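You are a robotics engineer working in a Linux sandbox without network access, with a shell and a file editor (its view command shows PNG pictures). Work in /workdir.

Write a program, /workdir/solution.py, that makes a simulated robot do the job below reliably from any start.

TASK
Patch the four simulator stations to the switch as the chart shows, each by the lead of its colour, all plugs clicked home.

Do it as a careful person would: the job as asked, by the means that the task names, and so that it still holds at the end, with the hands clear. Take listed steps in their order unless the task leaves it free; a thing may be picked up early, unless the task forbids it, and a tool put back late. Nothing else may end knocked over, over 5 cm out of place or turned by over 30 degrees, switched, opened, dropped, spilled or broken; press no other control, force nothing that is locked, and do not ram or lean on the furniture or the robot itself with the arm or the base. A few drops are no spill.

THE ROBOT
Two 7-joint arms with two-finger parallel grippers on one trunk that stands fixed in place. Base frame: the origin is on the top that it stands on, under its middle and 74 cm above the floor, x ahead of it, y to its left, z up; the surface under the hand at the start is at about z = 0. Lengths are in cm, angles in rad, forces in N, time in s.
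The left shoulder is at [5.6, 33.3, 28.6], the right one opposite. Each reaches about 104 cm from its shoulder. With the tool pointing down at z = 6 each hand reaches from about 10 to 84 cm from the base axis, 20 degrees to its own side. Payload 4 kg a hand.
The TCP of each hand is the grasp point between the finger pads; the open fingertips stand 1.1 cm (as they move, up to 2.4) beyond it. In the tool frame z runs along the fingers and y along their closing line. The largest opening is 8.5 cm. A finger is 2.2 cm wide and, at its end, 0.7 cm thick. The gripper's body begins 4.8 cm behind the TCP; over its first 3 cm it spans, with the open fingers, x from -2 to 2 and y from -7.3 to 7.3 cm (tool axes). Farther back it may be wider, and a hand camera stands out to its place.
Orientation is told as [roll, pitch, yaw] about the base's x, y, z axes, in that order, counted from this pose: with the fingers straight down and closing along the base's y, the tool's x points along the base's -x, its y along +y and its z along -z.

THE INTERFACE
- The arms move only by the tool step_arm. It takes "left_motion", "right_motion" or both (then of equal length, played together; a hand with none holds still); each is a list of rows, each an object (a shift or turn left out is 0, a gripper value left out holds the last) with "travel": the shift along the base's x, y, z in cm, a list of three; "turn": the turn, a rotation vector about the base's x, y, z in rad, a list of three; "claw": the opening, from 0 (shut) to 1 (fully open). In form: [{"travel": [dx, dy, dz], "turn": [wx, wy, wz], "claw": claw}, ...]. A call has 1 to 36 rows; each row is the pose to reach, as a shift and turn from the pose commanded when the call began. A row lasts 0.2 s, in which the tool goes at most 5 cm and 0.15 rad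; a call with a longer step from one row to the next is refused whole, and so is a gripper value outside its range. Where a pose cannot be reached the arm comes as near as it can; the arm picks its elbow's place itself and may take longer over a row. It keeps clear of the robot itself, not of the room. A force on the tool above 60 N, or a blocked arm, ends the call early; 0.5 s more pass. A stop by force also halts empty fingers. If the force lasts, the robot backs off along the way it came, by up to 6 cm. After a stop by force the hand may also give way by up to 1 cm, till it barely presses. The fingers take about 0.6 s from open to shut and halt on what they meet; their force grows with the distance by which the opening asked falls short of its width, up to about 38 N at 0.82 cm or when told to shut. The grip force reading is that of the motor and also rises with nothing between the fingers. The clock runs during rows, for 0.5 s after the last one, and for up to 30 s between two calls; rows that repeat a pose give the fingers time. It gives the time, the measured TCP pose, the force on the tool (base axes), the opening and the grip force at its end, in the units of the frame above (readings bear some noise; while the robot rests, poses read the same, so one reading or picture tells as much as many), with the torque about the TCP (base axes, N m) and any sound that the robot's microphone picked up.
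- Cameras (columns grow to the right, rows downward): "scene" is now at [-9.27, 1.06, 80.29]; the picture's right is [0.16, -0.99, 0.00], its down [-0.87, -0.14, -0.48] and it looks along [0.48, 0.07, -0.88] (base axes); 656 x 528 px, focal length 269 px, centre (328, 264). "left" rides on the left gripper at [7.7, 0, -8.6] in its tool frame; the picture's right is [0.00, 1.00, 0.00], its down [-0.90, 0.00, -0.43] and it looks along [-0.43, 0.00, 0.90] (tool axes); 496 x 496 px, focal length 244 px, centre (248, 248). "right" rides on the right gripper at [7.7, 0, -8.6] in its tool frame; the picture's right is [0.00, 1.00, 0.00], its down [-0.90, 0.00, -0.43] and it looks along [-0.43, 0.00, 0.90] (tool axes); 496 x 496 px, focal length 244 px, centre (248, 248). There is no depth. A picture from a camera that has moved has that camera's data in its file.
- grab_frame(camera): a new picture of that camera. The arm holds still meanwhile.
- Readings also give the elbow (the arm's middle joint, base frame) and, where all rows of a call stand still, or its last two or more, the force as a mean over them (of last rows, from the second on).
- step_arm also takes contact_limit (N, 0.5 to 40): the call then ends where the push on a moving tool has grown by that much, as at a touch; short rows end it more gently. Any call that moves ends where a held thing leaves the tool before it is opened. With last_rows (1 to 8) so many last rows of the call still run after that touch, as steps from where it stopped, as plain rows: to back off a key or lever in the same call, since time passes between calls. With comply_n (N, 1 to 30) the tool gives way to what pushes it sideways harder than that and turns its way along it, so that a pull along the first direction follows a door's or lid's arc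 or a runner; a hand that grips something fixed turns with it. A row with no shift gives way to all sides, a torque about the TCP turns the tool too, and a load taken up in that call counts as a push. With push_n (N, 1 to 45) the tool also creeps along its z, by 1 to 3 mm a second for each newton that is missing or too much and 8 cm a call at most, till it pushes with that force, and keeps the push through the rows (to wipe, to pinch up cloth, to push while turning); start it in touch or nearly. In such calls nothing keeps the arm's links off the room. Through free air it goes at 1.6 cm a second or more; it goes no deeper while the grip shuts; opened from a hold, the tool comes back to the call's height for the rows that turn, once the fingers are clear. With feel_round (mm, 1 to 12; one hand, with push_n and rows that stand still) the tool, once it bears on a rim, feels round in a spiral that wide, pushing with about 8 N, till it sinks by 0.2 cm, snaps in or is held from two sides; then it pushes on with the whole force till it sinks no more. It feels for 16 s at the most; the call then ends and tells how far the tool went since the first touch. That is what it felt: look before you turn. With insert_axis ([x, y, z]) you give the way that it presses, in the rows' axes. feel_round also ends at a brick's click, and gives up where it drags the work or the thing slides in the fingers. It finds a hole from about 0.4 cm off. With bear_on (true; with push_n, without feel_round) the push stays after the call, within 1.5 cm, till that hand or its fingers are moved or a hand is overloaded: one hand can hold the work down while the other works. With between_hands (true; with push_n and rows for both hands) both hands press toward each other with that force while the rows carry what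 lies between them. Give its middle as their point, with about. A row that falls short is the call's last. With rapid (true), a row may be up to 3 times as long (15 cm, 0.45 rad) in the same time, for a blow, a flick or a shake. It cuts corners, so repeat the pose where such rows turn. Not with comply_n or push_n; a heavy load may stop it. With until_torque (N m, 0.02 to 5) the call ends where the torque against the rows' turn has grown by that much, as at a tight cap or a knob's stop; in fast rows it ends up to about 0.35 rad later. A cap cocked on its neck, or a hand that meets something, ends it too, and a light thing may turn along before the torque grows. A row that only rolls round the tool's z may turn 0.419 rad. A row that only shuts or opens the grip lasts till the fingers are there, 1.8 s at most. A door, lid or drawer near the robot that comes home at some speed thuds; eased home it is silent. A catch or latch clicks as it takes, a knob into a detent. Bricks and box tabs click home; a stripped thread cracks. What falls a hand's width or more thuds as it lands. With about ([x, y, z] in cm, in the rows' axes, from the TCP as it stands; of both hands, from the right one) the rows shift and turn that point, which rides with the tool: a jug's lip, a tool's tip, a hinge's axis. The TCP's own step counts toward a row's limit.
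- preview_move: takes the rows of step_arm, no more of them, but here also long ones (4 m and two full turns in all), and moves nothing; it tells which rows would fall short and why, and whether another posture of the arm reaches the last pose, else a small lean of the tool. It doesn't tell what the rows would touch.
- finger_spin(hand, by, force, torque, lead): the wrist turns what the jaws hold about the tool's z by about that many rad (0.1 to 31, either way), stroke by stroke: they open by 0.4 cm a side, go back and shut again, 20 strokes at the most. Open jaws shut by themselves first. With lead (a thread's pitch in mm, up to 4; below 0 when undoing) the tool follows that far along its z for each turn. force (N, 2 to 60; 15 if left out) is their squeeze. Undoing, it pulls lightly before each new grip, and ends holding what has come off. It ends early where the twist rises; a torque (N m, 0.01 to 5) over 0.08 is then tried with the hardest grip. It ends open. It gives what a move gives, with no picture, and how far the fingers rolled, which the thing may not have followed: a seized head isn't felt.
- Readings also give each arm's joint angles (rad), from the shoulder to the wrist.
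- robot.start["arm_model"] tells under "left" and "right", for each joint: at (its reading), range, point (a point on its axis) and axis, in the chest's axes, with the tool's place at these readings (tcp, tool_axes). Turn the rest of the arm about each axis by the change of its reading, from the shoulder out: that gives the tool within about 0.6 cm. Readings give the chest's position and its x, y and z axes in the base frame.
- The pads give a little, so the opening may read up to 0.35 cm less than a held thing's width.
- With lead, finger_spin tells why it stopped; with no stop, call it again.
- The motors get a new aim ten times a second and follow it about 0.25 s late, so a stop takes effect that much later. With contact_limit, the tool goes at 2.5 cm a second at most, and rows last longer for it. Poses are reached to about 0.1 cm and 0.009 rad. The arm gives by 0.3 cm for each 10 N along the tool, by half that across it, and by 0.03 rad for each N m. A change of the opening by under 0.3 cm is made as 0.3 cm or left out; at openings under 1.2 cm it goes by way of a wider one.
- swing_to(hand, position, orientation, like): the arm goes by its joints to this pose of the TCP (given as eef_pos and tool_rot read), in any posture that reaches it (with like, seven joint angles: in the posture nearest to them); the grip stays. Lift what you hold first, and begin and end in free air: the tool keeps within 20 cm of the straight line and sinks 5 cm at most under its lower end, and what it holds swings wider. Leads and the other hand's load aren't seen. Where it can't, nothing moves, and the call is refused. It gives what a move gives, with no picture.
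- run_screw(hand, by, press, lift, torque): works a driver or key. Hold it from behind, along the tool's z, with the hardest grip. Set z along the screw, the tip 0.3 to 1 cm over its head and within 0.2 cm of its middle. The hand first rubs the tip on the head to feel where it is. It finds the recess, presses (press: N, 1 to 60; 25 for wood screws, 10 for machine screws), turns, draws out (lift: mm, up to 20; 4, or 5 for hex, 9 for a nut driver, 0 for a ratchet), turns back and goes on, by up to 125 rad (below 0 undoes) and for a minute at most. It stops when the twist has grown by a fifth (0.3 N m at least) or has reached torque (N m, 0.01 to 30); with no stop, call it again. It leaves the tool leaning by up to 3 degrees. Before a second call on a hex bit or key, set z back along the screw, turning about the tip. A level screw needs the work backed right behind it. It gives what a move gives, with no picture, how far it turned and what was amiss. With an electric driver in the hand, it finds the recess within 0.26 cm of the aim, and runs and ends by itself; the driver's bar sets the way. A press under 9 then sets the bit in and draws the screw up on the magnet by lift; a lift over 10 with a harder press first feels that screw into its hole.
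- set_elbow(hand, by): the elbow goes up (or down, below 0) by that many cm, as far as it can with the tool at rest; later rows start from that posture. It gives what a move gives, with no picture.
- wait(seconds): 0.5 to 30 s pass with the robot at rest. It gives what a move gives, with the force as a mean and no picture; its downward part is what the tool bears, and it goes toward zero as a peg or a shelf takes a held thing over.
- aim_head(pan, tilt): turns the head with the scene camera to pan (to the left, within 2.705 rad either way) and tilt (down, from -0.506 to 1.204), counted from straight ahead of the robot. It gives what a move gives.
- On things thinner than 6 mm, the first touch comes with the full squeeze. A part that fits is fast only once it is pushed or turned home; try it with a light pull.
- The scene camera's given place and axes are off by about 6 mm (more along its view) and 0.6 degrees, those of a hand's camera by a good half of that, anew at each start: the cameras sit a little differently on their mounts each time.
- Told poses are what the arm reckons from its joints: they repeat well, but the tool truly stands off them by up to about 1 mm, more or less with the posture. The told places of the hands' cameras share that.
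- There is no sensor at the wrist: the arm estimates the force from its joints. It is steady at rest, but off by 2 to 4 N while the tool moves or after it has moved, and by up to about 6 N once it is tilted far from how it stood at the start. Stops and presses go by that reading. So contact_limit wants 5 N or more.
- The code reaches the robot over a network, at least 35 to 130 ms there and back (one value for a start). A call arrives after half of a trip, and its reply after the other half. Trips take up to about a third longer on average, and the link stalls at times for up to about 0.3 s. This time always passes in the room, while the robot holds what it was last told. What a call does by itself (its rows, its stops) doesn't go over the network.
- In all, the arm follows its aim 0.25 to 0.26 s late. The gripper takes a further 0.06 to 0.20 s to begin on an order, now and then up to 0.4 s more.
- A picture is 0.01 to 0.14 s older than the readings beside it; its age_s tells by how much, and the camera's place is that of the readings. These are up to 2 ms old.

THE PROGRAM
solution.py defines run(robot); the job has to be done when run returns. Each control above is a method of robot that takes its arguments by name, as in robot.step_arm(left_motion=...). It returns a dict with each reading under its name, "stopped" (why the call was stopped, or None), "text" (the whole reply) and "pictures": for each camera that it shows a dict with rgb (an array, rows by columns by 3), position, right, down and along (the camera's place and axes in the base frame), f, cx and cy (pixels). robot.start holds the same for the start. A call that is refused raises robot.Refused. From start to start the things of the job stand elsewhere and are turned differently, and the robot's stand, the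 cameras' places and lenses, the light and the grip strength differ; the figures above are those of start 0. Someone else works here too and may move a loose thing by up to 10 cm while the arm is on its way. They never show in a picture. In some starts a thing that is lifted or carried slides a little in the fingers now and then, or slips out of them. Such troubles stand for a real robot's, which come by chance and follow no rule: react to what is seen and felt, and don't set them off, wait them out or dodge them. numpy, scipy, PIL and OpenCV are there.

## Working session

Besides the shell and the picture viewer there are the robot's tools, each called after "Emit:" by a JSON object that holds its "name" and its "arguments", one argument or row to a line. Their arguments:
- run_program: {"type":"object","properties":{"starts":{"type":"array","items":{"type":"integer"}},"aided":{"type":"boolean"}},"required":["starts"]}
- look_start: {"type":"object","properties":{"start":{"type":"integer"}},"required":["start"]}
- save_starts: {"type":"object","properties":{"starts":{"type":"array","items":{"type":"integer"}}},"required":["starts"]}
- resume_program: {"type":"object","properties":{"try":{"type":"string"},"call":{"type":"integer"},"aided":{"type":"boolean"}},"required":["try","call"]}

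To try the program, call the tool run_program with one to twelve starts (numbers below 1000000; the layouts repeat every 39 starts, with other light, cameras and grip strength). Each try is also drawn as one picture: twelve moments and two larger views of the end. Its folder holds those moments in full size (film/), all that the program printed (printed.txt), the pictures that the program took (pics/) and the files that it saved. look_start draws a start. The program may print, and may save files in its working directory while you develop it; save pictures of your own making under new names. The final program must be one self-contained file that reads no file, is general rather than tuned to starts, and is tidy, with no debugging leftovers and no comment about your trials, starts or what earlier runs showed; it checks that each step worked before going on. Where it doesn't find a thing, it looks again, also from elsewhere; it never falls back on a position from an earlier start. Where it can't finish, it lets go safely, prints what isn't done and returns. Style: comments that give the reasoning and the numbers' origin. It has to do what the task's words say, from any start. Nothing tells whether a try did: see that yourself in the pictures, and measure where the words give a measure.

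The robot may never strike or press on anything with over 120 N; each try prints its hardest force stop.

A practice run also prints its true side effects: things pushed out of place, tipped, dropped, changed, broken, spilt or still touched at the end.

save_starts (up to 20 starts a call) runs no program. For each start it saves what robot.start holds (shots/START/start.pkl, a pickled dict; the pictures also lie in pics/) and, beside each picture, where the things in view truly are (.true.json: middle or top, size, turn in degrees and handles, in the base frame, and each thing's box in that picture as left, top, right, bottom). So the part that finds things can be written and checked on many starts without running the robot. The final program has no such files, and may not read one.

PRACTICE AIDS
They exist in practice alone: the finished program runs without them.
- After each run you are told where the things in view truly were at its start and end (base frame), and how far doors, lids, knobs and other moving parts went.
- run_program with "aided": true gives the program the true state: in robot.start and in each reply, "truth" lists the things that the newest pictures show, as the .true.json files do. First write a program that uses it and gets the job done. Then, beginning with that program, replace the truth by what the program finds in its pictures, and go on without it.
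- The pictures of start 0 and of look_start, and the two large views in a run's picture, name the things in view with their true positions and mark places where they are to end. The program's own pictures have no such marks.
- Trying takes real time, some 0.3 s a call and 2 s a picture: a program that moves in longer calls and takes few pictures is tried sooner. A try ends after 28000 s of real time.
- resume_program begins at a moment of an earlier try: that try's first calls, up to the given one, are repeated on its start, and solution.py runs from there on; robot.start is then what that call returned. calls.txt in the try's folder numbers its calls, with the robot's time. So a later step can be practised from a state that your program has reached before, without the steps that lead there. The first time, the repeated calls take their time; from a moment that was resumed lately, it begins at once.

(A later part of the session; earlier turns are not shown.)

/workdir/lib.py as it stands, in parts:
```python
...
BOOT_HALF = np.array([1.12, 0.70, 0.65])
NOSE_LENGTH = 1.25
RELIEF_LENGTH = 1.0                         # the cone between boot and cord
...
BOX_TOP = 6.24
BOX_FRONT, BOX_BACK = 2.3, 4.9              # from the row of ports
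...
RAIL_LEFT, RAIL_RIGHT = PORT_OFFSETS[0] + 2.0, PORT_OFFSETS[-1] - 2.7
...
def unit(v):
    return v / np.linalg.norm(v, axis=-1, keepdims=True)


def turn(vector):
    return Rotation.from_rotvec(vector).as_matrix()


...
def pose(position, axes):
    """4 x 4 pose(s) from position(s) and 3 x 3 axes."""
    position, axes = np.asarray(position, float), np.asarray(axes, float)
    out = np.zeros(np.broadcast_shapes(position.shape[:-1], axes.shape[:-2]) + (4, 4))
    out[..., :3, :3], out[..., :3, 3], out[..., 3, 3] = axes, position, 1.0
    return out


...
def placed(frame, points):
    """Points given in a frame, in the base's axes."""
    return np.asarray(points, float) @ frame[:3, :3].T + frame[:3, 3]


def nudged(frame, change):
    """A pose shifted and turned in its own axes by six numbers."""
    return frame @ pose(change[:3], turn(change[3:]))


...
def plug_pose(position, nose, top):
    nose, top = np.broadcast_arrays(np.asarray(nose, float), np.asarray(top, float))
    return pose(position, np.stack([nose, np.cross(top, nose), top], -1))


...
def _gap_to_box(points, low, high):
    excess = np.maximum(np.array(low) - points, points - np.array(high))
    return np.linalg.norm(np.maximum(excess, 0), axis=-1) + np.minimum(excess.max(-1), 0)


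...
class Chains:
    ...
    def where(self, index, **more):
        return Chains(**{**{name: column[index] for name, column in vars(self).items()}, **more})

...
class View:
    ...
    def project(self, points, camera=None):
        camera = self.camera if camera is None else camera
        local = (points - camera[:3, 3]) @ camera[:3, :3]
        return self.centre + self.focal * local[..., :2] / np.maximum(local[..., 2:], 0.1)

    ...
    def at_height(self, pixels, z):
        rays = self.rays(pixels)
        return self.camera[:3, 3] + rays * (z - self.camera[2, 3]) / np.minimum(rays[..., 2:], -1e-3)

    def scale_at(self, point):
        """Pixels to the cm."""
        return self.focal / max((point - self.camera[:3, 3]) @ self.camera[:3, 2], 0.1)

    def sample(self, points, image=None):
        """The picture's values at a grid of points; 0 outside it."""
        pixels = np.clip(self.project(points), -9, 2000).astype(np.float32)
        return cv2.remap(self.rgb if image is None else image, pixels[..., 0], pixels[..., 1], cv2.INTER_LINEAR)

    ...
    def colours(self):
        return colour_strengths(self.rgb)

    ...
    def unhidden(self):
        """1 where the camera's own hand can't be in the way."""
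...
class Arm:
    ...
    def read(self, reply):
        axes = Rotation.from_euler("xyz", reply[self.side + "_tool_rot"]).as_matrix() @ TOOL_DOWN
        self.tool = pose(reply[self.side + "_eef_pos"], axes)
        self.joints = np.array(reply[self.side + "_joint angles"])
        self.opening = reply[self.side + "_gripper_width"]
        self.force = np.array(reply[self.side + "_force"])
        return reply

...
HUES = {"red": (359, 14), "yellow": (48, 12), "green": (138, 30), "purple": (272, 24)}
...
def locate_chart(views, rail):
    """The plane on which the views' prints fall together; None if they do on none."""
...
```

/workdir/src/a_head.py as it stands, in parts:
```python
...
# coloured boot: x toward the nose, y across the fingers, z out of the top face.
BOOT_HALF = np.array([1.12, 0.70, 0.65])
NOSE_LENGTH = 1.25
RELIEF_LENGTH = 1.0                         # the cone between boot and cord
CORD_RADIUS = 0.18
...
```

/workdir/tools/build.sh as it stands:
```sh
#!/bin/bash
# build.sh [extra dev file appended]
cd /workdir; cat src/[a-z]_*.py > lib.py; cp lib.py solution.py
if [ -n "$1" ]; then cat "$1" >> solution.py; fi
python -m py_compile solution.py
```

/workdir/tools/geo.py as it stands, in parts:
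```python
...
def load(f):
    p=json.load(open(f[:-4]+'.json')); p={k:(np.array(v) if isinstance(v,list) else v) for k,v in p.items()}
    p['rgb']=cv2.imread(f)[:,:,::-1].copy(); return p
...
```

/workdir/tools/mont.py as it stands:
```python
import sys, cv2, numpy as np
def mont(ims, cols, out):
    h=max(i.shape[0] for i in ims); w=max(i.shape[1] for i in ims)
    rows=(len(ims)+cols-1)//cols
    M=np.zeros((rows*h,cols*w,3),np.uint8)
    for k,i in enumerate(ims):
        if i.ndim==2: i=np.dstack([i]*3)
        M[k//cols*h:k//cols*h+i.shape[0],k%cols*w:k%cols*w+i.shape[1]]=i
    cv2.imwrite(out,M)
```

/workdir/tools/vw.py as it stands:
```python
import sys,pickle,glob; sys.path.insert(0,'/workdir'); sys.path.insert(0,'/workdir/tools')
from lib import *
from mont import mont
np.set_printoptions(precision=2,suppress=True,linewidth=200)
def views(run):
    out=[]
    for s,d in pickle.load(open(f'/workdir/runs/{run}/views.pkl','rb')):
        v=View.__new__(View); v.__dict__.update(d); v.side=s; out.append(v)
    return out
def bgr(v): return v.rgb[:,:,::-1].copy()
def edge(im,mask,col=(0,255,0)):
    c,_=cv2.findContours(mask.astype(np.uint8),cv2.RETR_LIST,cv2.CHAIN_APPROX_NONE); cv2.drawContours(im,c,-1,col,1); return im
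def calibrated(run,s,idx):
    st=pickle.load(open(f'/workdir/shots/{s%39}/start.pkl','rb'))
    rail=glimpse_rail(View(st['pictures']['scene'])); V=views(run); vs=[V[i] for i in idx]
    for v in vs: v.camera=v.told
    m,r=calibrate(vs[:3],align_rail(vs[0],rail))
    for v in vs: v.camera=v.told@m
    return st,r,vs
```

View /workdir/v/a.png

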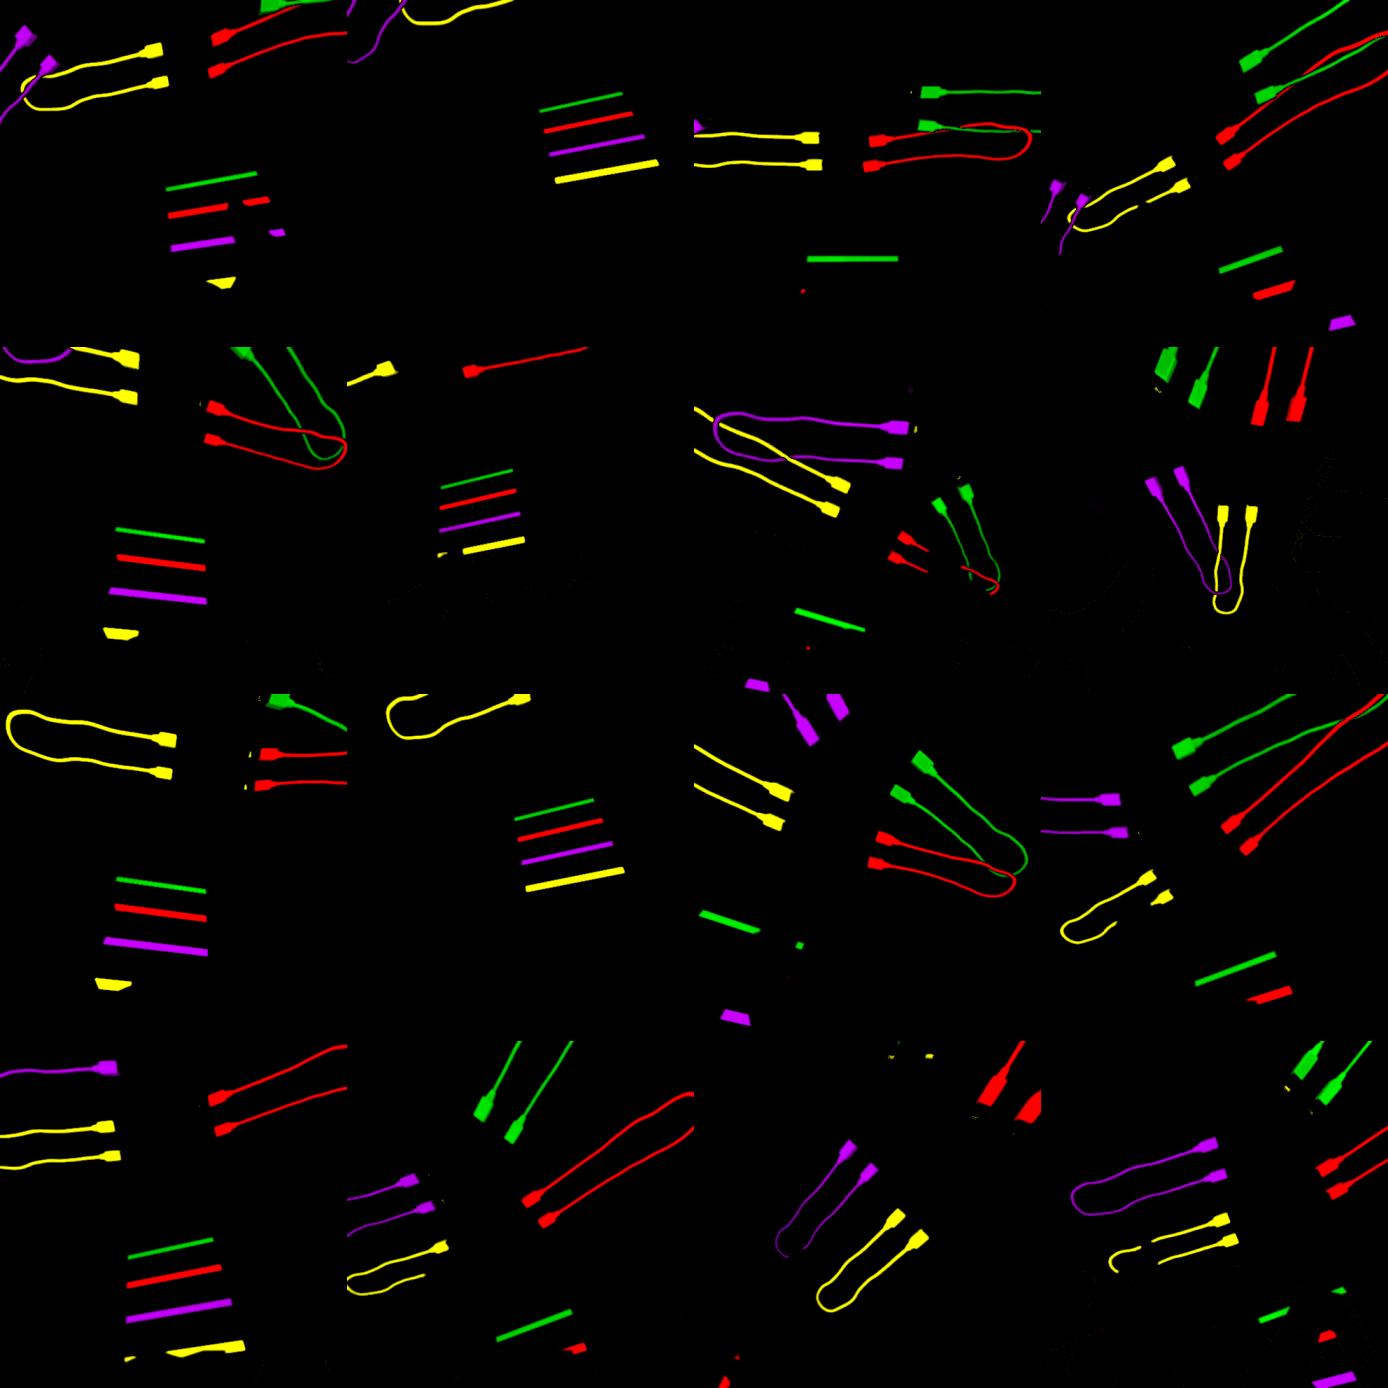

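```bash
cd /workdir && cat > src/g_plug.py <<'E'

# ---------------------------------------------------------------- seeing the plugs

def _ring(x, radius):
    return [(x, radius * np.cos(a), radius * np.sin(a)) for a in np.arange(8) * np.pi / 4]


_CORNERS = np.array(list(product((-1, 1), repeat=3)))
# Convex parts of a plug, as points in its frame; the boot's edges are rounded by 1.5 mm.
BOOT = np.vstack([_CORNERS * (BOOT_HALF - 0.1 * (1 - keep)) for keep in np.eye(3)])
RELIEF = np.array(_ring(-BOOT_HALF[0], 0.42) + _ring(-BOOT_HALF[0] - RELIEF_LENGTH, 0.24))
NOSE = _CORNERS * [NOSE_LENGTH / 2, 0.6, 0.5] + (BOOT_HALF[0] + NOSE_LENGTH / 2) * X
COLOURED = 0.12                 # a lead's strength is 0.3 to 0.9, the bench's under 0.05
FREE = np.array([2.0, 2.0, 2.0, 1.0, 1.0, 1.0])         # how far a fit may stray from its guess

Sighting = namedtuple("Sighting", "pose misfit")


def _inside(view, points, pixels):
    """How far each pixel lies inside the outline of a convex part, in pixels."""
    outline = view.project(points)
    outline = outline[cv2.convexHull(outline.astype(np.float32), returnPoints=False)[:, 0]]
    edges = np.roll(outline, -1, 0) - outline
    normals = unit(np.c_[-edges[:, 1], edges[:, 0]] + 1e-9)
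    return (pixels @ normals.T - (outline * normals).sum(1)).min(1)


def _covered(view, plug, pixels):
    depth = np.maximum(_inside(view, placed(plug, BOOT), pixels), _inside(view, placed(plug, RELIEF), pixels))
    return 0.5 + 0.5 * np.tanh(depth / max(1.0, view.scale_at(plug[:3, 3]) / 12))


def _evidence(view, colour, plug):
    """Pixels round the plug, how far each has its colour, and their weights; None if it is mostly hidden."""
    scale = view.scale_at(plug[:3, 3])
    stride = int(scale / 12) + 1
    outline = view.project(placed(plug, np.vstack([BOOT, RELIEF])))
    low, high = np.int_(outline.min(0) - 0.9 * scale), np.int_(outline.max(0) + 0.9 * scale)
    size = np.array(view.rgb.shape[1::-1])
    if (low < -0.9 * scale).any() or (high > size + 0.9 * scale).any():
        return None
    low, high = np.maximum(low, 0), np.minimum(high, size)
    pixels = np.mgrid[low[0]:high[0]:stride, low[1]:high[1]:stride].reshape(2, -1).T
    at = pixels[:, 1], pixels[:, 0]
    strength = view.colours[colour][at]
    own = strength > COLOURED
    others = np.any([image[at] > COLOURED for name, image in view.colours.items() if name != colour], 0)
    known = (view.unhidden[at] > 0) & ~others
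    if known[_covered(view, plug, pixels) > 0.5].mean() < 0.5:
        return None
    # The clear nose shows the boot behind it only in part.
    weights = (known | own) * np.where(_inside(view, placed(plug, NOSE), pixels) > 1.5, 0.25, 1.0)
    full = 0.85 * np.percentile(strength[own], 60) if own.any() else 1.0
    return pixels, np.minimum(strength / full, 1), weights * stride / scale


def fit_plug(views, colour, guess, leeway=FREE, rounds=2):
    """The pose whose outline best fills the colour in the views; None if no view shows the place.

    The misfit is the worst view's share of the outline that is wrongly filled or spills over.
    """
    plug = guess

    def misfit(change):
        moved = nudged(guess, change)
        errors = [weights * (_covered(view, moved, pixels) - filled) for view, pixels, filled, weights in seen]
        return np.r_[np.concatenate(errors), 0.05 * change / leeway]

    change = np.zeros(6)
    for _ in range(rounds):
        seen = [(view, *found) for view in views for found in [_evidence(view, colour, plug)] if found]
        if not seen:
            return None
        change = least_squares(misfit, change + 1e-3, diff_step=None, x_scale=0.2, max_nfev=14, ftol=1e-3).x
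        plug = nudged(guess, change)
    shares = []
    for view, pixels, filled, weights in seen:
        covered = _covered(view, plug, pixels)
        near = _inside(view, placed(plug, BOOT), pixels) > -0.35 * view.scale_at(plug[:3, 3])
        shares.append((weights * near * np.abs(covered - filled)).sum() / ((weights * near * covered).sum() + 1e-6))
    return Sighting(plug, max(shares))


def _thick_places(views, colour, is_open):
    """Points where all views that can see them show the colour as thick as a boot, the likeliest first."""
    radii = [ndimage.distance_transform_edt(view.colours[colour] > COLOURED).astype(np.float32) for view in views]
    places = []
    for view, radius in zip(views, radii):
        smooth = ndimage.gaussian_filter(radius, 1.5)
        rows, columns = np.nonzero((smooth == ndimage.maximum_filter(smooth, 9)) & (radius > 2.9))
        for pixel in zip(columns, rows):
            points = view.at_height(np.array(pixel), np.arange(0.3, min(view.camera[2, 3] - 8, 24), 0.15)[:, None])
            votes, voters = 0, 0
            for other, other_radius in zip(views, radii):
                depth = (points - other.camera[:3, 3]) @ other.camera[:3, 2]
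                cm = other.sample(points[None], other_radius)[0] * depth / other.focal
                sees = (other.sample(points[None], other.unhidden)[0] > 0) & is_open(points, other.camera[:3, 3])
                votes = votes + sees * np.where((cm > 0.42) & (cm < 1.15), np.minimum(cm, 0.75), -1.0)
                voters = voters + sees
            votes = np.where(voters > 1, votes, 0)
            if len(points) and votes.max() > 1.0:
                places.append((votes.max(), points[votes > votes.max() - 0.03].mean(0)))
    kept = []
    for _, place in sorted(places, key=lambda item: -item[0]):
        if all(np.linalg.norm(place - other) > 1.2 for other in kept):
            kept.append(place)
    return kept


def _likely_noses(views, colour, place):
    """The nose's two likeliest directions: colour goes on behind the boot, and ends before it."""
    k = np.arange(300) + 0.5
    rise = 1 - k / 150
    noses = np.c_[np.sqrt(1 - rise ** 2)[:, None] * np.c_[np.cos(2.39996 * k), np.sin(2.39996 * k)], rise]
    along, signs = np.array([(-2.6, 1), (-2.1, 1), (-1.6, 1), (0.9, 1), (1.9, -1), (2.4, -1)]).T
    points = place + noses[:, None] * along[:, None]
    scores = sum(np.minimum(view.sample(points, cv2.GaussianBlur(view.colours[colour], (0, 0), 1)), 0.3) @ signs
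                 for view in views)
    best = noses[scores.argmax()]
    return best, noses[np.where(noses @ best < 0.7, scores, -np.inf).argmax()]


def find_plugs(views, colour, is_open):
    """The plugs of a colour that two or more views agree on, the surest first.

    is_open(points, eye) tells where a plug could be and be seen from the eye.
    """
    found = []
    for place in _thick_places(views, colour, is_open)[:6]:
        clear = [view for view in views if is_open(place[None], view.camera[:3, 3])[0]]
        guesses = [plug_pose(place, nose, unit(Z + 1e-3 * X - nose[2] * nose)) for nose in _likely_noses(clear, colour, place)]
        guesses = [pose(place, Rotation.from_matrix(guess[:3, :3]).as_matrix()) for guess in guesses]
        fits = [fit for guess in guesses for fit in [fit_plug(clear, colour, guess, rounds=1)] if fit]
        if fits:
            best = min(fits, key=lambda fit: fit.misfit).pose
            fits = [fit_plug(clear, colour, best @ pose([0, 0, 0], turn(roll * X))) for roll in (0, np.pi / 4)]
            found += sorted(filter(None, fits), key=lambda fit: fit.misfit)[:1]
    kept = []
    for fit in sorted(found, key=lambda fit: fit.misfit):
        if fit.misfit < 0.3 and all(np.linalg.norm(fit.pose[:3, 3] - other.pose[:3, 3]) > 1.1 for other in kept):
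            kept.append(fit)
    return kept
E
tools/build.sh; cat > tools/t9.py <<'E'
from vw import *
import time,json
def truth(s):
    f=glob.glob(f'/workdir/shots/{s%39}/**/*scene.true.json',recursive=True)[0]
    out=[]
    for t in json.load(open(f))['things']:
        if 'plug' in t['name']:
            a=np.radians(t['yaw']+90); n=np.array([np.cos(a),np.sin(a),0]); out.append((t['name'].split()[0],np.array(t['centre'])-.5*n,n))
    return out
def opener(rail,chart):
    def is_open(points,eye):
        line=points[:,None]+unit(eye-points)[:,None]*np.arange(0.5,12,0.7)[:,None]
        local=(line-rail[:3,3])@rail[:3,:3]
        from lib import _gap_to_box
        return (_gap_to_box(local,(-BOX_FRONT,RAIL_RIGHT,-9),(BOX_BACK,RAIL_LEFT,BOX_TOP)).min(1)>0)&((points-chart[:3,3])@chart[:3,2]>0.35)
    return is_open
if __name__=='__main__':
  ims=[]
  for s,idx,use in ((1,range(7),(0,5,6)),(13,range(7),(5,6)),(18,range(7),(5,6))):
    st,r,V=calibrated(f'010_start{s}',s,idx); ch=locate_chart(V[:5],r); T=truth(s)
    vs=[V[i] for i in use]
    for c in HUES:
        t=time.time(); F=find_plugs(vs,c,opener(r,ch)); dt=time.time()-t
        for f in F:
            _,p,n=min([x for x in T if x[0]==c],key=lambda x:np.linalg.norm(x[1]-f.pose[:3,3]))
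            print(s,c,'%.2f'%f.misfit,(f.pose[:3,3]-p)@np.c_[n,np.cross(Z,n),Z],'nose',f.pose[:3,0]@np.c_[n,np.cross(Z,n),Z],'roll %.0f'%np.degrees(np.arctan2(f.pose[2,1],f.pose[2,2])),'%.1fs'%dt)
            v=vs[-1]; im=bgr(v); k=4; c0=v.project(f.pose[:3,3]).astype(int)
            im=cv2.resize(im,None,fx=k,fy=k,interpolation=cv2.INTER_CUBIC)
            for part in (BOOT,RELIEF,NOSE):
                cv2.polylines(im,[cv2.convexHull(((v.project(placed(f.pose,part))+.5)*k-.5).round().astype(np.int32))],True,(0,0,0),1)
            im=cv2.copyMakeBorder(im,120,120,120,120,0); c0=c0.clip(0,495)*k
            ims.append(im[c0[1]+20:c0[1]+220,c0[0]+20:c0[0]+220])
  mont(ims,7,'/workdir/v/a.png')
E
python tools/t9.py
```

```text
1 red 0.12 [-0.28  0.07 -0.02] nose [ 1.    0.04 -0.07] roll 4 1.1s
1 red 0.13 [-0.29 -0.02  0.01] nose [ 1.    0.02 -0.07] roll 2 1.1s
1 yellow 0.10 [-0.31 -0.09  0.04] nose [1.   0.01 0.02] roll -0 0.9s
1 yellow 0.12 [-0.28 -0.1   0.04] nose [ 1.   -0.    0.03] roll -0 0.9s
1 green 0.07 [0.07 0.   0.92] nose [ 0.96 -0.   -0.29] roll 87 0.9s
1 green 0.07 [-0.09 -0.08  0.63] nose [ 0.96  0.06 -0.28] roll 7 0.9s
1 purple 0.14 [-0.47 -0.06 -0.11] nose [ 0.99  0.05 -0.12] roll 9 0.9s
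1 purple 0.16 [-0.41 -0.04  0.05] nose [ 0.99  0.01 -0.11] roll 5 0.9s
13 red 0.11 [-0.1   0.01  0.17] nose [ 0.98  0.08 -0.19] roll 9 0.6s
13 red 0.12 [-0.16 -0.03  0.11] nose [ 0.97  0.13 -0.2 ] roll 13 0.6s
13 yellow 0.11 [-0.61 -0.13 -0.04] nose [ 0.93 -0.06 -0.35] roll -5 0.8s
13 yellow 0.13 [-0.59 -0.13 -0.03] nose [ 0.91 -0.14 -0.39] roll -10 0.8s
13 green 0.12 [-0.07  0.17  0.13] nose [ 0.98 -0.06 -0.2 ] roll -13 0.9s
13 green 0.12 [-0.05  0.1   0.32] nose [ 0.97 -0.02 -0.25] roll 87 0.9s
13 purple 0.12 [-0.6   0.03 -0.09] nose [ 0.99  0.01 -0.11] roll 4 0.3s
18 yellow 0.09 [-0.26  0.11  0.2 ] nose [ 0.99 -0.05 -0.13] roll -8 0.8s
18 yellow 0.10 [-0.23  0.15  0.15] nose [ 0.99 -0.08 -0.15] roll -9 0.8s
18 green 0.16 [-0.18 -0.07  0.44] nose [ 1.   -0.01 -0.08] roll 84 1.1s
18 green 0.17 [-0.36 -0.04  0.31] nose [ 0.8  -0.15 -0.58] roll -15 1.1s
18 green 0.28 [16.48 30.12  2.09] nose [ 0.98 -0.09  0.19] roll -40 1.1s
18 purple 0.08 [-0.7  -0.46  2.1 ] nose [ 0.99 -0.02  0.11] roll 100 0.6s
18 purple 0.15 [-0.28  0.09 -0.24] nose [ 0.99 -0.02 -0.11] roll -1 0.6s
```

View /workdir/v/a.png

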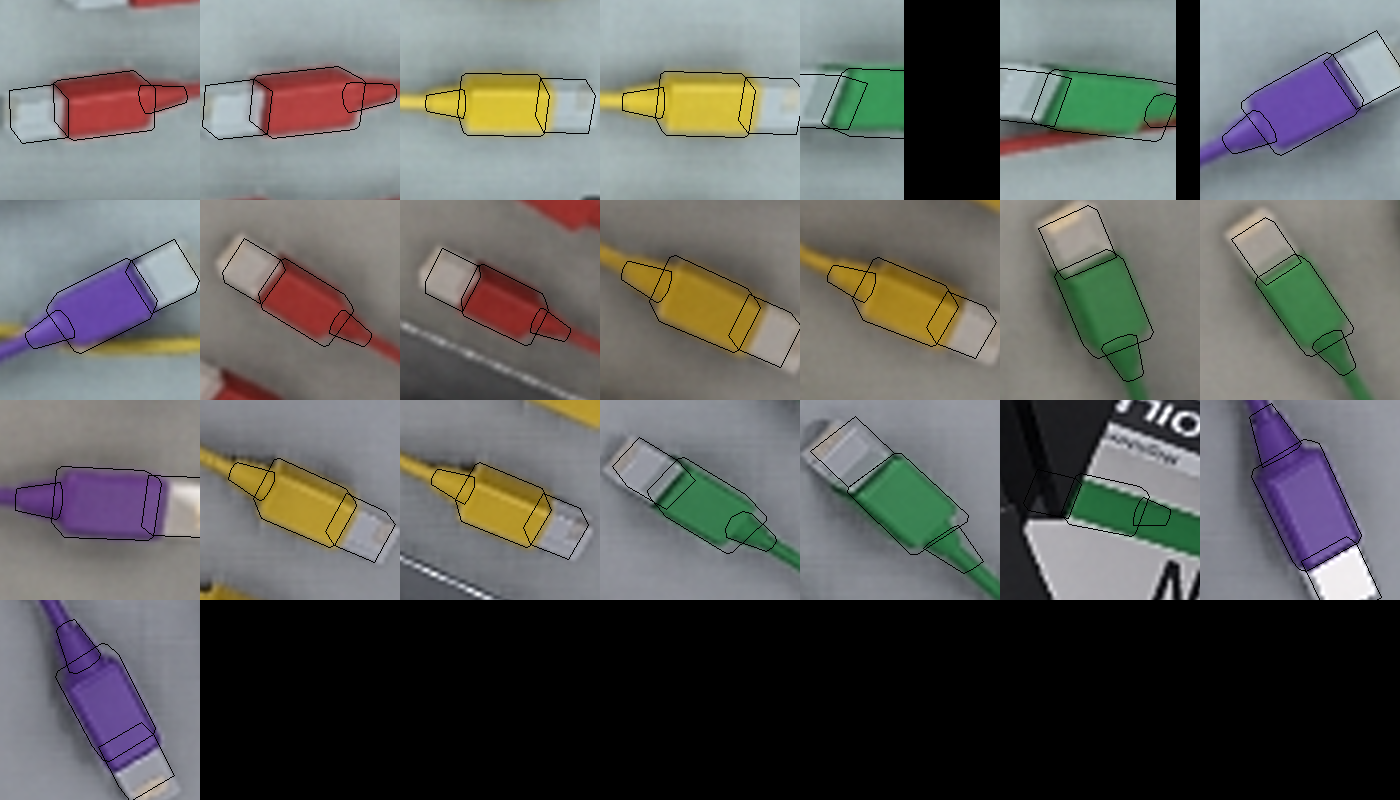

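```bash
cd /workdir && cat > tools/t10.py <<'E'
from t9 import *
import lib
from lib import _inside,_CORNERS,_ring
data=[]
for s in (1,13,18):
    st,r,V=calibrated(f'010_start{s}',s,range(7)); T=truth(s)
    for c,p,n in T:
        g=plug_pose([p[0],p[1],.65],n,Z); seen=[]
        for v in V:
            if v.scale_at(p)<7.5: continue
            e=lib._evidence(v,c,g)
            if e and (v.unhidden[e[0][:,1],e[0][:,0]]>0).all() and e[1].sum()>60: seen.append((v,e[0],e[1],np.full(len(e[0]),1/v.scale_at(p))))
        if len(seen)>=2: data.append((g,seen))
print(len(data),sum(len(s) for _,s in data))
def shapes(x):
    L,W,H,rr,r0,r1,rl,nw,nt,nb,nl=x
    return (np.vstack([_CORNERS*(np.array([L,W,H])-rr*(1-k)) for k in np.eye(3)]),np.array(_ring(-L,r0)+_ring(-L-rl,r1)),
      np.array(list(product((L,L+nl),(-nw,nw),(-nb,nt)))),np.array(_ring(-L,.19)+_ring(-L-2.2,.19)))
def cov(v,g,px,S,L):
    k=max(1.0,v.scale_at(g[:3,3])/12)
    d=np.maximum(_inside(v,placed(g,S[0]),px),_inside(v,placed(g,S[1]),px))
    d=np.maximum(d,_inside(v,placed(g,S[3]),px))
    if (v.camera[:3,3]-g[:3,3])@g[:3,0]>L: d=np.minimum(d,-_inside(v,placed(g,S[2]),px))
    return .5+.5*np.tanh(d/k)
def one(x,g,seen,c):
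    S=shapes(x); gg=nudged(g,np.r_[c[:3],0,0,c[3]])
    return np.concatenate([w*(cov(v,gg,px,S,x[0])-f) for v,px,f,w in seen])
x=np.array([1.12,.7,.65,.1,.42,.24,1.,.58,.4,.4,1.3]); C=np.zeros((len(data),4))
for it in range(4):
    for i,(g,seen) in enumerate(data): C[i]=least_squares(lambda c:one(x,g,seen,c),C[i]+1e-3,max_nfev=10,loss='soft_l1',f_scale=.03).x
    x0=x
    def f(y): return np.r_[np.concatenate([one(y[:11],g,seen,C[i]+np.r_[y[11:],0]*[1,0,1,0]) for i,(g,seen) in enumerate(data)]),.3*(y[:11]-x0),y[12]]
    R=least_squares(f,np.r_[x,1e-3,1e-3,1e-3],max_nfev=8,loss='soft_l1',f_scale=.03); x=R.x[:11]; C[:,:3]+=R.x[11:]*[1,0,1]
    print(np.round(x,3),R.cost)
print(C.mean(0),C.std(0))
E
python tools/t10.py
```

```text
21 83
[1.21 0.68 0.66 0.19 0.53 0.28 1.07 0.72 0.33 0.39 1.3 ] 3.270902418717564
[1.21 0.68 0.65 0.19 0.53 0.27 1.1  0.72 0.32 0.44 1.3 ] 3.17970165726312
[1.21 0.68 0.65 0.19 0.53 0.27 1.1  0.73 0.32 0.46 1.3 ] 3.178632063634962
[1.21 0.68 0.65 0.19 0.53 0.27 1.1  0.73 0.32 0.48 1.3 ] 3.178539777446443
[-0.19 -0.    0.1   0.  ] [0.16 0.07 0.07 0.01]
```

```bash
cd /workdir && python - <<'E'
p='/workdir/src/a_head.py'; s=open(p).read()
s=s.replace("np.array([1.12, 0.70, 0.65])","np.array([1.2, 0.70, 0.65])").replace("NOSE_LENGTH = 1.25","NOSE_LENGTH = 1.3").replace("RELIEF_LENGTH = 1.0 ","RELIEF_LENGTH = 1.1 ")
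open(p,'w').write(s)
p='/workdir/src/g_plug.py'; s=open(p).read()
s=s.replace("rounded by 1.5 mm","rounded by 2 mm").replace("BOOT_HALF - 0.1 * (1 - keep)","BOOT_HALF - 0.17 * (1 - keep)")
s=s.replace("_ring(-BOOT_HALF[0], 0.42) + _ring(-BOOT_HALF[0] - RELIEF_LENGTH, 0.24)","_ring(-BOOT_HALF[0], 0.52) + _ring(-BOOT_HALF[0] - RELIEF_LENGTH, 0.27)")
s=s.replace("[NOSE_LENGTH / 2, 0.6, 0.5]","[NOSE_LENGTH / 2, 0.65, 0.4]")
s=s.replace("NOSE = _CORNERS","STUB = np.array(_ring(-BOOT_HALF[0], CORD_RADIUS) + _ring(-BOOT_HALF[0] - 2.0, CORD_RADIUS))\nNOSE = _CORNERS")
s=s.replace("""    depth = np.maximum(_inside(view, placed(plug, BOOT), pixels), _inside(view, placed(plug, RELIEF), pixels))
""","""    \"\"\"How far each pixel would have the plug's colour; seen from the front, the nose hides some of it.\"\"\"
    depth = np.max([_inside(view, placed(plug, part), pixels) for part in (BOOT, RELIEF, STUB)], 0)
    if (view.camera[:3, 3] - plug[:3, 3]) @ plug[:3, 0] > BOOT_HALF[0]:
        depth = np.minimum(depth, -_inside(view, placed(plug, NOSE), pixels))
""")
s=s.replace("""    # The clear nose shows the boot behind it only in part.
    weights = (known | own) * np.where(_inside(view, placed(plug, NOSE), pixels) > 1.5, 0.25, 1.0)
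""","").replace("np.minimum(strength / full, 1), weights * stride / scale","np.minimum(strength / full, 1), (known | own) * stride / scale")
open(p,'w').write(s)
E
tools/build.sh; sed -i 's/-.5\*n,n/-.65*n,n/' tools/t9.py; python tools/t9.py
```

```text
1 red 0.08 [-0.02 -0.02  0.  ] nose [1.   0.01 0.01] roll 0 1.8s
1 red 0.09 [-0.03  0.08 -0.03] nose [ 1.    0.02 -0.  ] roll 3 1.8s
1 yellow 0.07 [-0.09 -0.1   0.01] nose [ 1.  0. -0.] roll 1 1.5s
1 yellow 0.08 [-0.06 -0.1   0.01] nose [ 1. -0.  0.] roll 0 1.5s
1 green 0.07 [-0.07  0.02 -0.34] nose [ 1.    0.01 -0.03] roll -0 1.7s
1 green 0.12 [ 0.03 -0.05  0.07] nose [ 1.   -0.    0.03] roll 4 1.7s
1 purple 0.11 [-0.19 -0.06 -0.1 ] nose [ 1.    0.03 -0.03] roll 6 1.6s
1 purple 0.12 [-0.14 -0.04  0.04] nose [ 1.    0.01 -0.04] roll 2 1.6s
13 red 0.08 [0.13 0.05 0.07] nose [ 0.99  0.06 -0.13] roll 6 0.9s
13 red 0.09 [ 0.09  0.03 -0.01] nose [ 1.    0.06 -0.06] roll -6 0.9s
13 yellow 0.08 [-0.32 -0.13 -0.01] nose [ 1.   -0.02 -0.1 ] roll -3 1.4s
13 yellow 0.08 [-0.3  -0.15 -0.08] nose [ 1.   -0.04 -0.09] roll 1 1.4s
13 green 0.10 [0.15 0.17 0.06] nose [ 1.   -0.02 -0.06] roll -5 1.4s
13 green 0.11 [0.17 0.09 0.05] nose [ 1.   -0.01 -0.09] roll -1 1.4s
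13 purple 0.08 [-0.35  0.03 -0.06] nose [ 1.    0.01 -0.01] roll 3 0.5s
18 yellow 0.07 [0.   0.12 0.1 ] nose [ 0.99 -0.06 -0.11] roll -3 1.4s
18 yellow 0.07 [-0.01  0.07  0.08] nose [ 0.99 -0.05 -0.12] roll -4 1.4s
18 green 0.13 [-0.13 -0.06  0.16] nose [ 0.99 -0.05 -0.12] roll -8 1.4s
18 green 0.13 [-0.08 -0.05  0.16] nose [ 0.99 -0.   -0.11] roll 1 1.4s
18 green 0.25 [16.62 28.62  3.2 ] nose [ 0.99 -0.12  0.09] roll -38 1.4s
18 purple 0.07 [-0.11 -0.08  0.59] nose [ 1.   -0.01  0.08] roll 8 0.9s
18 purple 0.09 [ 0.04  0.09 -0.11] nose [ 1.   -0.01  0.  ] roll -1 0.9s
```

```bash
cd /workdir && cat tools/test_plan.py; cat runs/008_start0/printed.txt | cut -c1-400 | tail -30; cat runs/008_start0/calls.txt | cut -c1-200 | tail -12
```

```text
import sys,pickle,json,time; sys.path.insert(0,'/workdir')
from lib import *
rough=pickle.load(open('/workdir/rough.pkl','rb')); rough[31]=(42,51)
WANT={'yellow':(0,6),'purple':(1,8),'red':(2,5),'green':(4,7)}
def setup(s):
    st=pickle.load(open(f'/workdir/shots/{s}/start.pkl','rb'))
    T=json.load(open(f'/workdir/shots/{s}/pics/000_scene.true.json'))['things']
    row=min([31.7,36.7,41.7],key=lambda v:abs(v-rough[s][0])); yc=rough[s][1]
    ports=np.c_[np.full(9,row),yc-6.8+PORT_OFFSETS,np.full(9,BOX_TOP)]
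    L={k:Linkage(st['arm_model'][k],np.array(st['chest position'])) for k in('left','right')}
    park={k:np.array([-1.6,0.45,-1.0,1.5,0.4,1.4,2.3]) for k in L}
    plugs=[]
    for t in T:
        if 'plug' in t['name']:
            a=np.radians(t['yaw']+90); n=np.array([np.cos(a),np.sin(a),0])
            c=np.array(t['centre'])-.5*n; c[2]=.65
            plugs.append((t['name'].split()[0],plug_pose(c,n,Z)))
    return st,ports,L,park,plugs
def spots(ports):
    row=ports[0,0]
    P=[plug_pose([x,y,.65],[np.cos(a),np.sin(a),0],Z) for x in np.arange(row-7,11,-3.5) for y in np.arange(ports[-1,1]-5,ports[0,1]+1,3.5) for a in np.radians(np.arange(0,360,22.5))]
    return np.array(P),np.zeros(len(P))
if __name__=='__main__':
  for s in eval(sys.argv[1]):
    st,ports,L,park,plugs=setup(s); print('start',s,ports[2,:2])
    sp=spots(ports)
    for col,P in plugs:
        line=f'  {col:7s}{np.round(P[:2,3])}'
        for port in WANT[col]:
            for k,o in(('left','right'),('right','left')):
                t=time.process_time()
                rail=pose([*ports[4,:2],0],np.eye(3)); room=Room(rail,7.8,[],L[k],L[o],park[o])
                pl=RoutePlanner(room,np.array(st[k+'_joint angles']),*sp)
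                se=seat_poses(rail,port,True); r=pl.with_one_grip(P,se) or pl.with_two_grips(P,se)
                d='-' if r is None else (f'A{np.degrees(r.lean):.0f}' if r.layover is None else f'B{np.degrees(r.lean):.0f}/{np.degrees(r.layover.lean):.0f}@{np.degrees(np.arctan2(r.layover.spot[1,0],r.layover.spot[0,0])):.0f}')+f' c{r.cost:.1f}'+('!' if r.docking.seat[0,2]>0 else '')
                line+=f' | p{port}{k[0]} {d:18s} {time.process_time()-t:.1f}s'
        print(line,flush=True)
left -> [36 45 30] [36.06, 44.92, 29.98] [0.0, -0.002, 0.0] F [-0.3, 0.0, -0.2] w 8.51 q [-1.477, 0.609, -1.742, 1.799, 0.602, 1.478, 2.779] None []
right -> [25  0 20] [24.99, -0.02, 20.0] [-0.002, -0.002, 0.0] F [0.4, -1.4, -1.2] w 8.51 q [0.749, 0.325, -0.386, 1.871, 0.147, 0.974, 1.944] None []
PREV [24, 0, 3] [5, 0, 3] {'stopped': None, 'text': "right hand would fall short: row 12, 13, 14, 15, 16, 17 (row 12: the arm would meet the robot's body; short by 0.8 cm and 0.0 rad; no clear posture reaches the last pose from here; it does with the tool turned by [-0.367, 0.367, 0.0] rad about the base axes)", 'right hand would fall short': "row 12, 13, 14, 15, 16, 17 (row 12: the arm would meet
PREV [24, 0, 3] [5, 0, 3] {'stopped': None, 'text': "right hand would fall short: row 12, 13, 14, 15, 16, 17 (row 12: the arm would meet the robot's body; short by 1.1 cm and 0.0 rad; no clear posture reaches the last pose from here)", 'right hand would fall short': "row 12, 13, 14, 15, 16, 17 (row 12: the arm would meet the robot's body; short by 1.1 cm and 0.0 rad; no clear posture reaches the l
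PREV [24, 0, 3] [5, 0, 3] {'stopped': None, 'text': 'right hand would fall short: row 2, 3, 4, 5, 6, 7, 8, 9, 10, 11, 12, 13, 14, 15, 16, 17 (row 2: joint 6, 7 at its end (1 is at the shoulder); short by 1.8 cm and 0.698 rad; no clear posture reaches the last pose from here; it does with the tool turned by [-0.175, 0.192, 0.0] rad about the base axes)', 'right hand would fall short': 'row 2, 3, 4,
PREV [36, 0, 9] [19, 0, 9] {'stopped': None, 'text': 'every row is in reach', 'every row is in reach': '', 'truth': [{'name': 'red patch lead', 'centre': [33.3, 26.4, 0.3], 'corners': [[30.2, 15.8, 0.7], [34.4, 15.4, 0.7], [35.9, 35.4, 0.2], [32.6, 35.6, 0.2]], 'top_z': 0.7}, {'name': 'red network plug', 'centre': [29.9, 13.2, 0.7], 'size': [1.4, 1.3, 3.7], 'yaw': 175.0, 'tilt': 90, 'foot_top_z': 
PREV [36, 12, 9] [19, 12, 9] {'stopped': None, 'text': 'every row is in reach', 'every row is in reach': '', 'truth': [{'name': 'red patch lead', 'centre': [33.3, 26.4, 0.3], 'corners': [[30.2, 15.8, 0.7], [34.4, 15.4, 0.7], [35.9, 35.4, 0.2], [32.6, 35.6, 0.2]], 'top_z': 0.7}, {'name': 'red network plug', 'centre': [29.9, 13.2, 0.7], 'size': [1.4, 1.3, 3.7], 'yaw': 175.0, 'tilt': 90, 'foot_top_z'
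PREV [30, 12, 9] [30, 32, 9] {'stopped': None, 'text': 'right hand would fall short: row 9, 10, 11 (row 9: the arm would meet the other arm; short by 2.0 cm and 0.0 rad; no clear posture reaches the last pose from here; it does with the tool turned by [0.0, 0.262, 0.0] rad about the base axes)', 'right hand would fall short': 'row 9, 10, 11 (row 9: the arm would meet the other arm; short by 2.0 cm
right -> [ 26 -16  24] [25.96, -16.03, 23.98] [0.005, 0.599, -0.002] F [-0.4, 0.6, 1.9] w 8.51 q [0.18, 0.398, -0.325, 1.806, -0.164, 1.484, 2.683] None []
right -> [ 24 -12  20] [24.0, -11.98, 19.96] [-0.005, 0.902, -0.505] F [-2.7, -1.0, 0.6] w 8.51 q [0.061, 0.565, -0.241, 1.957, -0.489, 1.353, 2.62] None []
right -> [30 -5 28] [30.03, -4.96, 28.05] [0.0, 0.003, 0.002] F [0.3, -1.6, -1.2] w 8.51 q [0.552, 0.202, -0.372, 1.737, 0.075, 1.22, 2.203] None []
SW 1.3000000000000007 [ 0.75  0.2  -0.37  1.74  0.08  1.22  2.2 ] [0.738, 0.204, -0.393, 1.735, 0.082, 1.223, 2.199] [23.88 -0.71 28.05] [23.88, -0.73, 28.08] .51, -27.91, 69.81]
chest position: [0.01, 0.01, 28.58]
chest axes: [[1.0, 0.0, 0.0], [0.0, 1.0, 0.0], [0.0, 0.0, 1.0]]
head pan, tilt: [0.155, 1.066]
SW 9.399999999999999 [ 0.75  0.2  -0.37  1.74  0.08  1.22 -0.8 ] [0.789, 0.195, -0.321, 1.742, 0.059, 1.215, -0.777] [23.89 -0.71 28.05] [23.9, -0.74, 28.01] .01, -27.69, 69.89]
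chest position: [0.01, 0.01, 28.58]
chest axes: [[1.0, 0.0, 0.0], [0.0, 1.0, 0.0], [0.0, 0.0, 1.0]]
head pan, tilt: [0.155, 1.066]
SW 1.6000000000000014 [ 0.45  0.3  -0.67  1.74  0.08  1.22 -0.8 ] [0.468, 0.298, -0.653, 1.735, 0.07, 1.222, -0.789] [23.71 -1.06 26.11] [23.75, -1.02, 26.16] 17.0, -28.21, 68.9]
chest position: [0.01, 0.01, 28.58]
chest axes: [[1.0, 0.0, 0.0], [0.0, 1.0, 0.0], [0.0, 0.0, 1.0]]
head pan, tilt: [0.155, 1.066]
5 4.9 s preview_move
6 5.0 s preview_move
7 5.2 s preview_move
8 5.3 s preview_move
9 7.0 s step_arm
10 7.1 s grab_frame
11 8.8 s step_arm
12 8.9 s grab_frame
13 11.2 s step_arm
14 12.5 s swing_to
15 21.9 s swing_to
16 23.5 s swing_to
```

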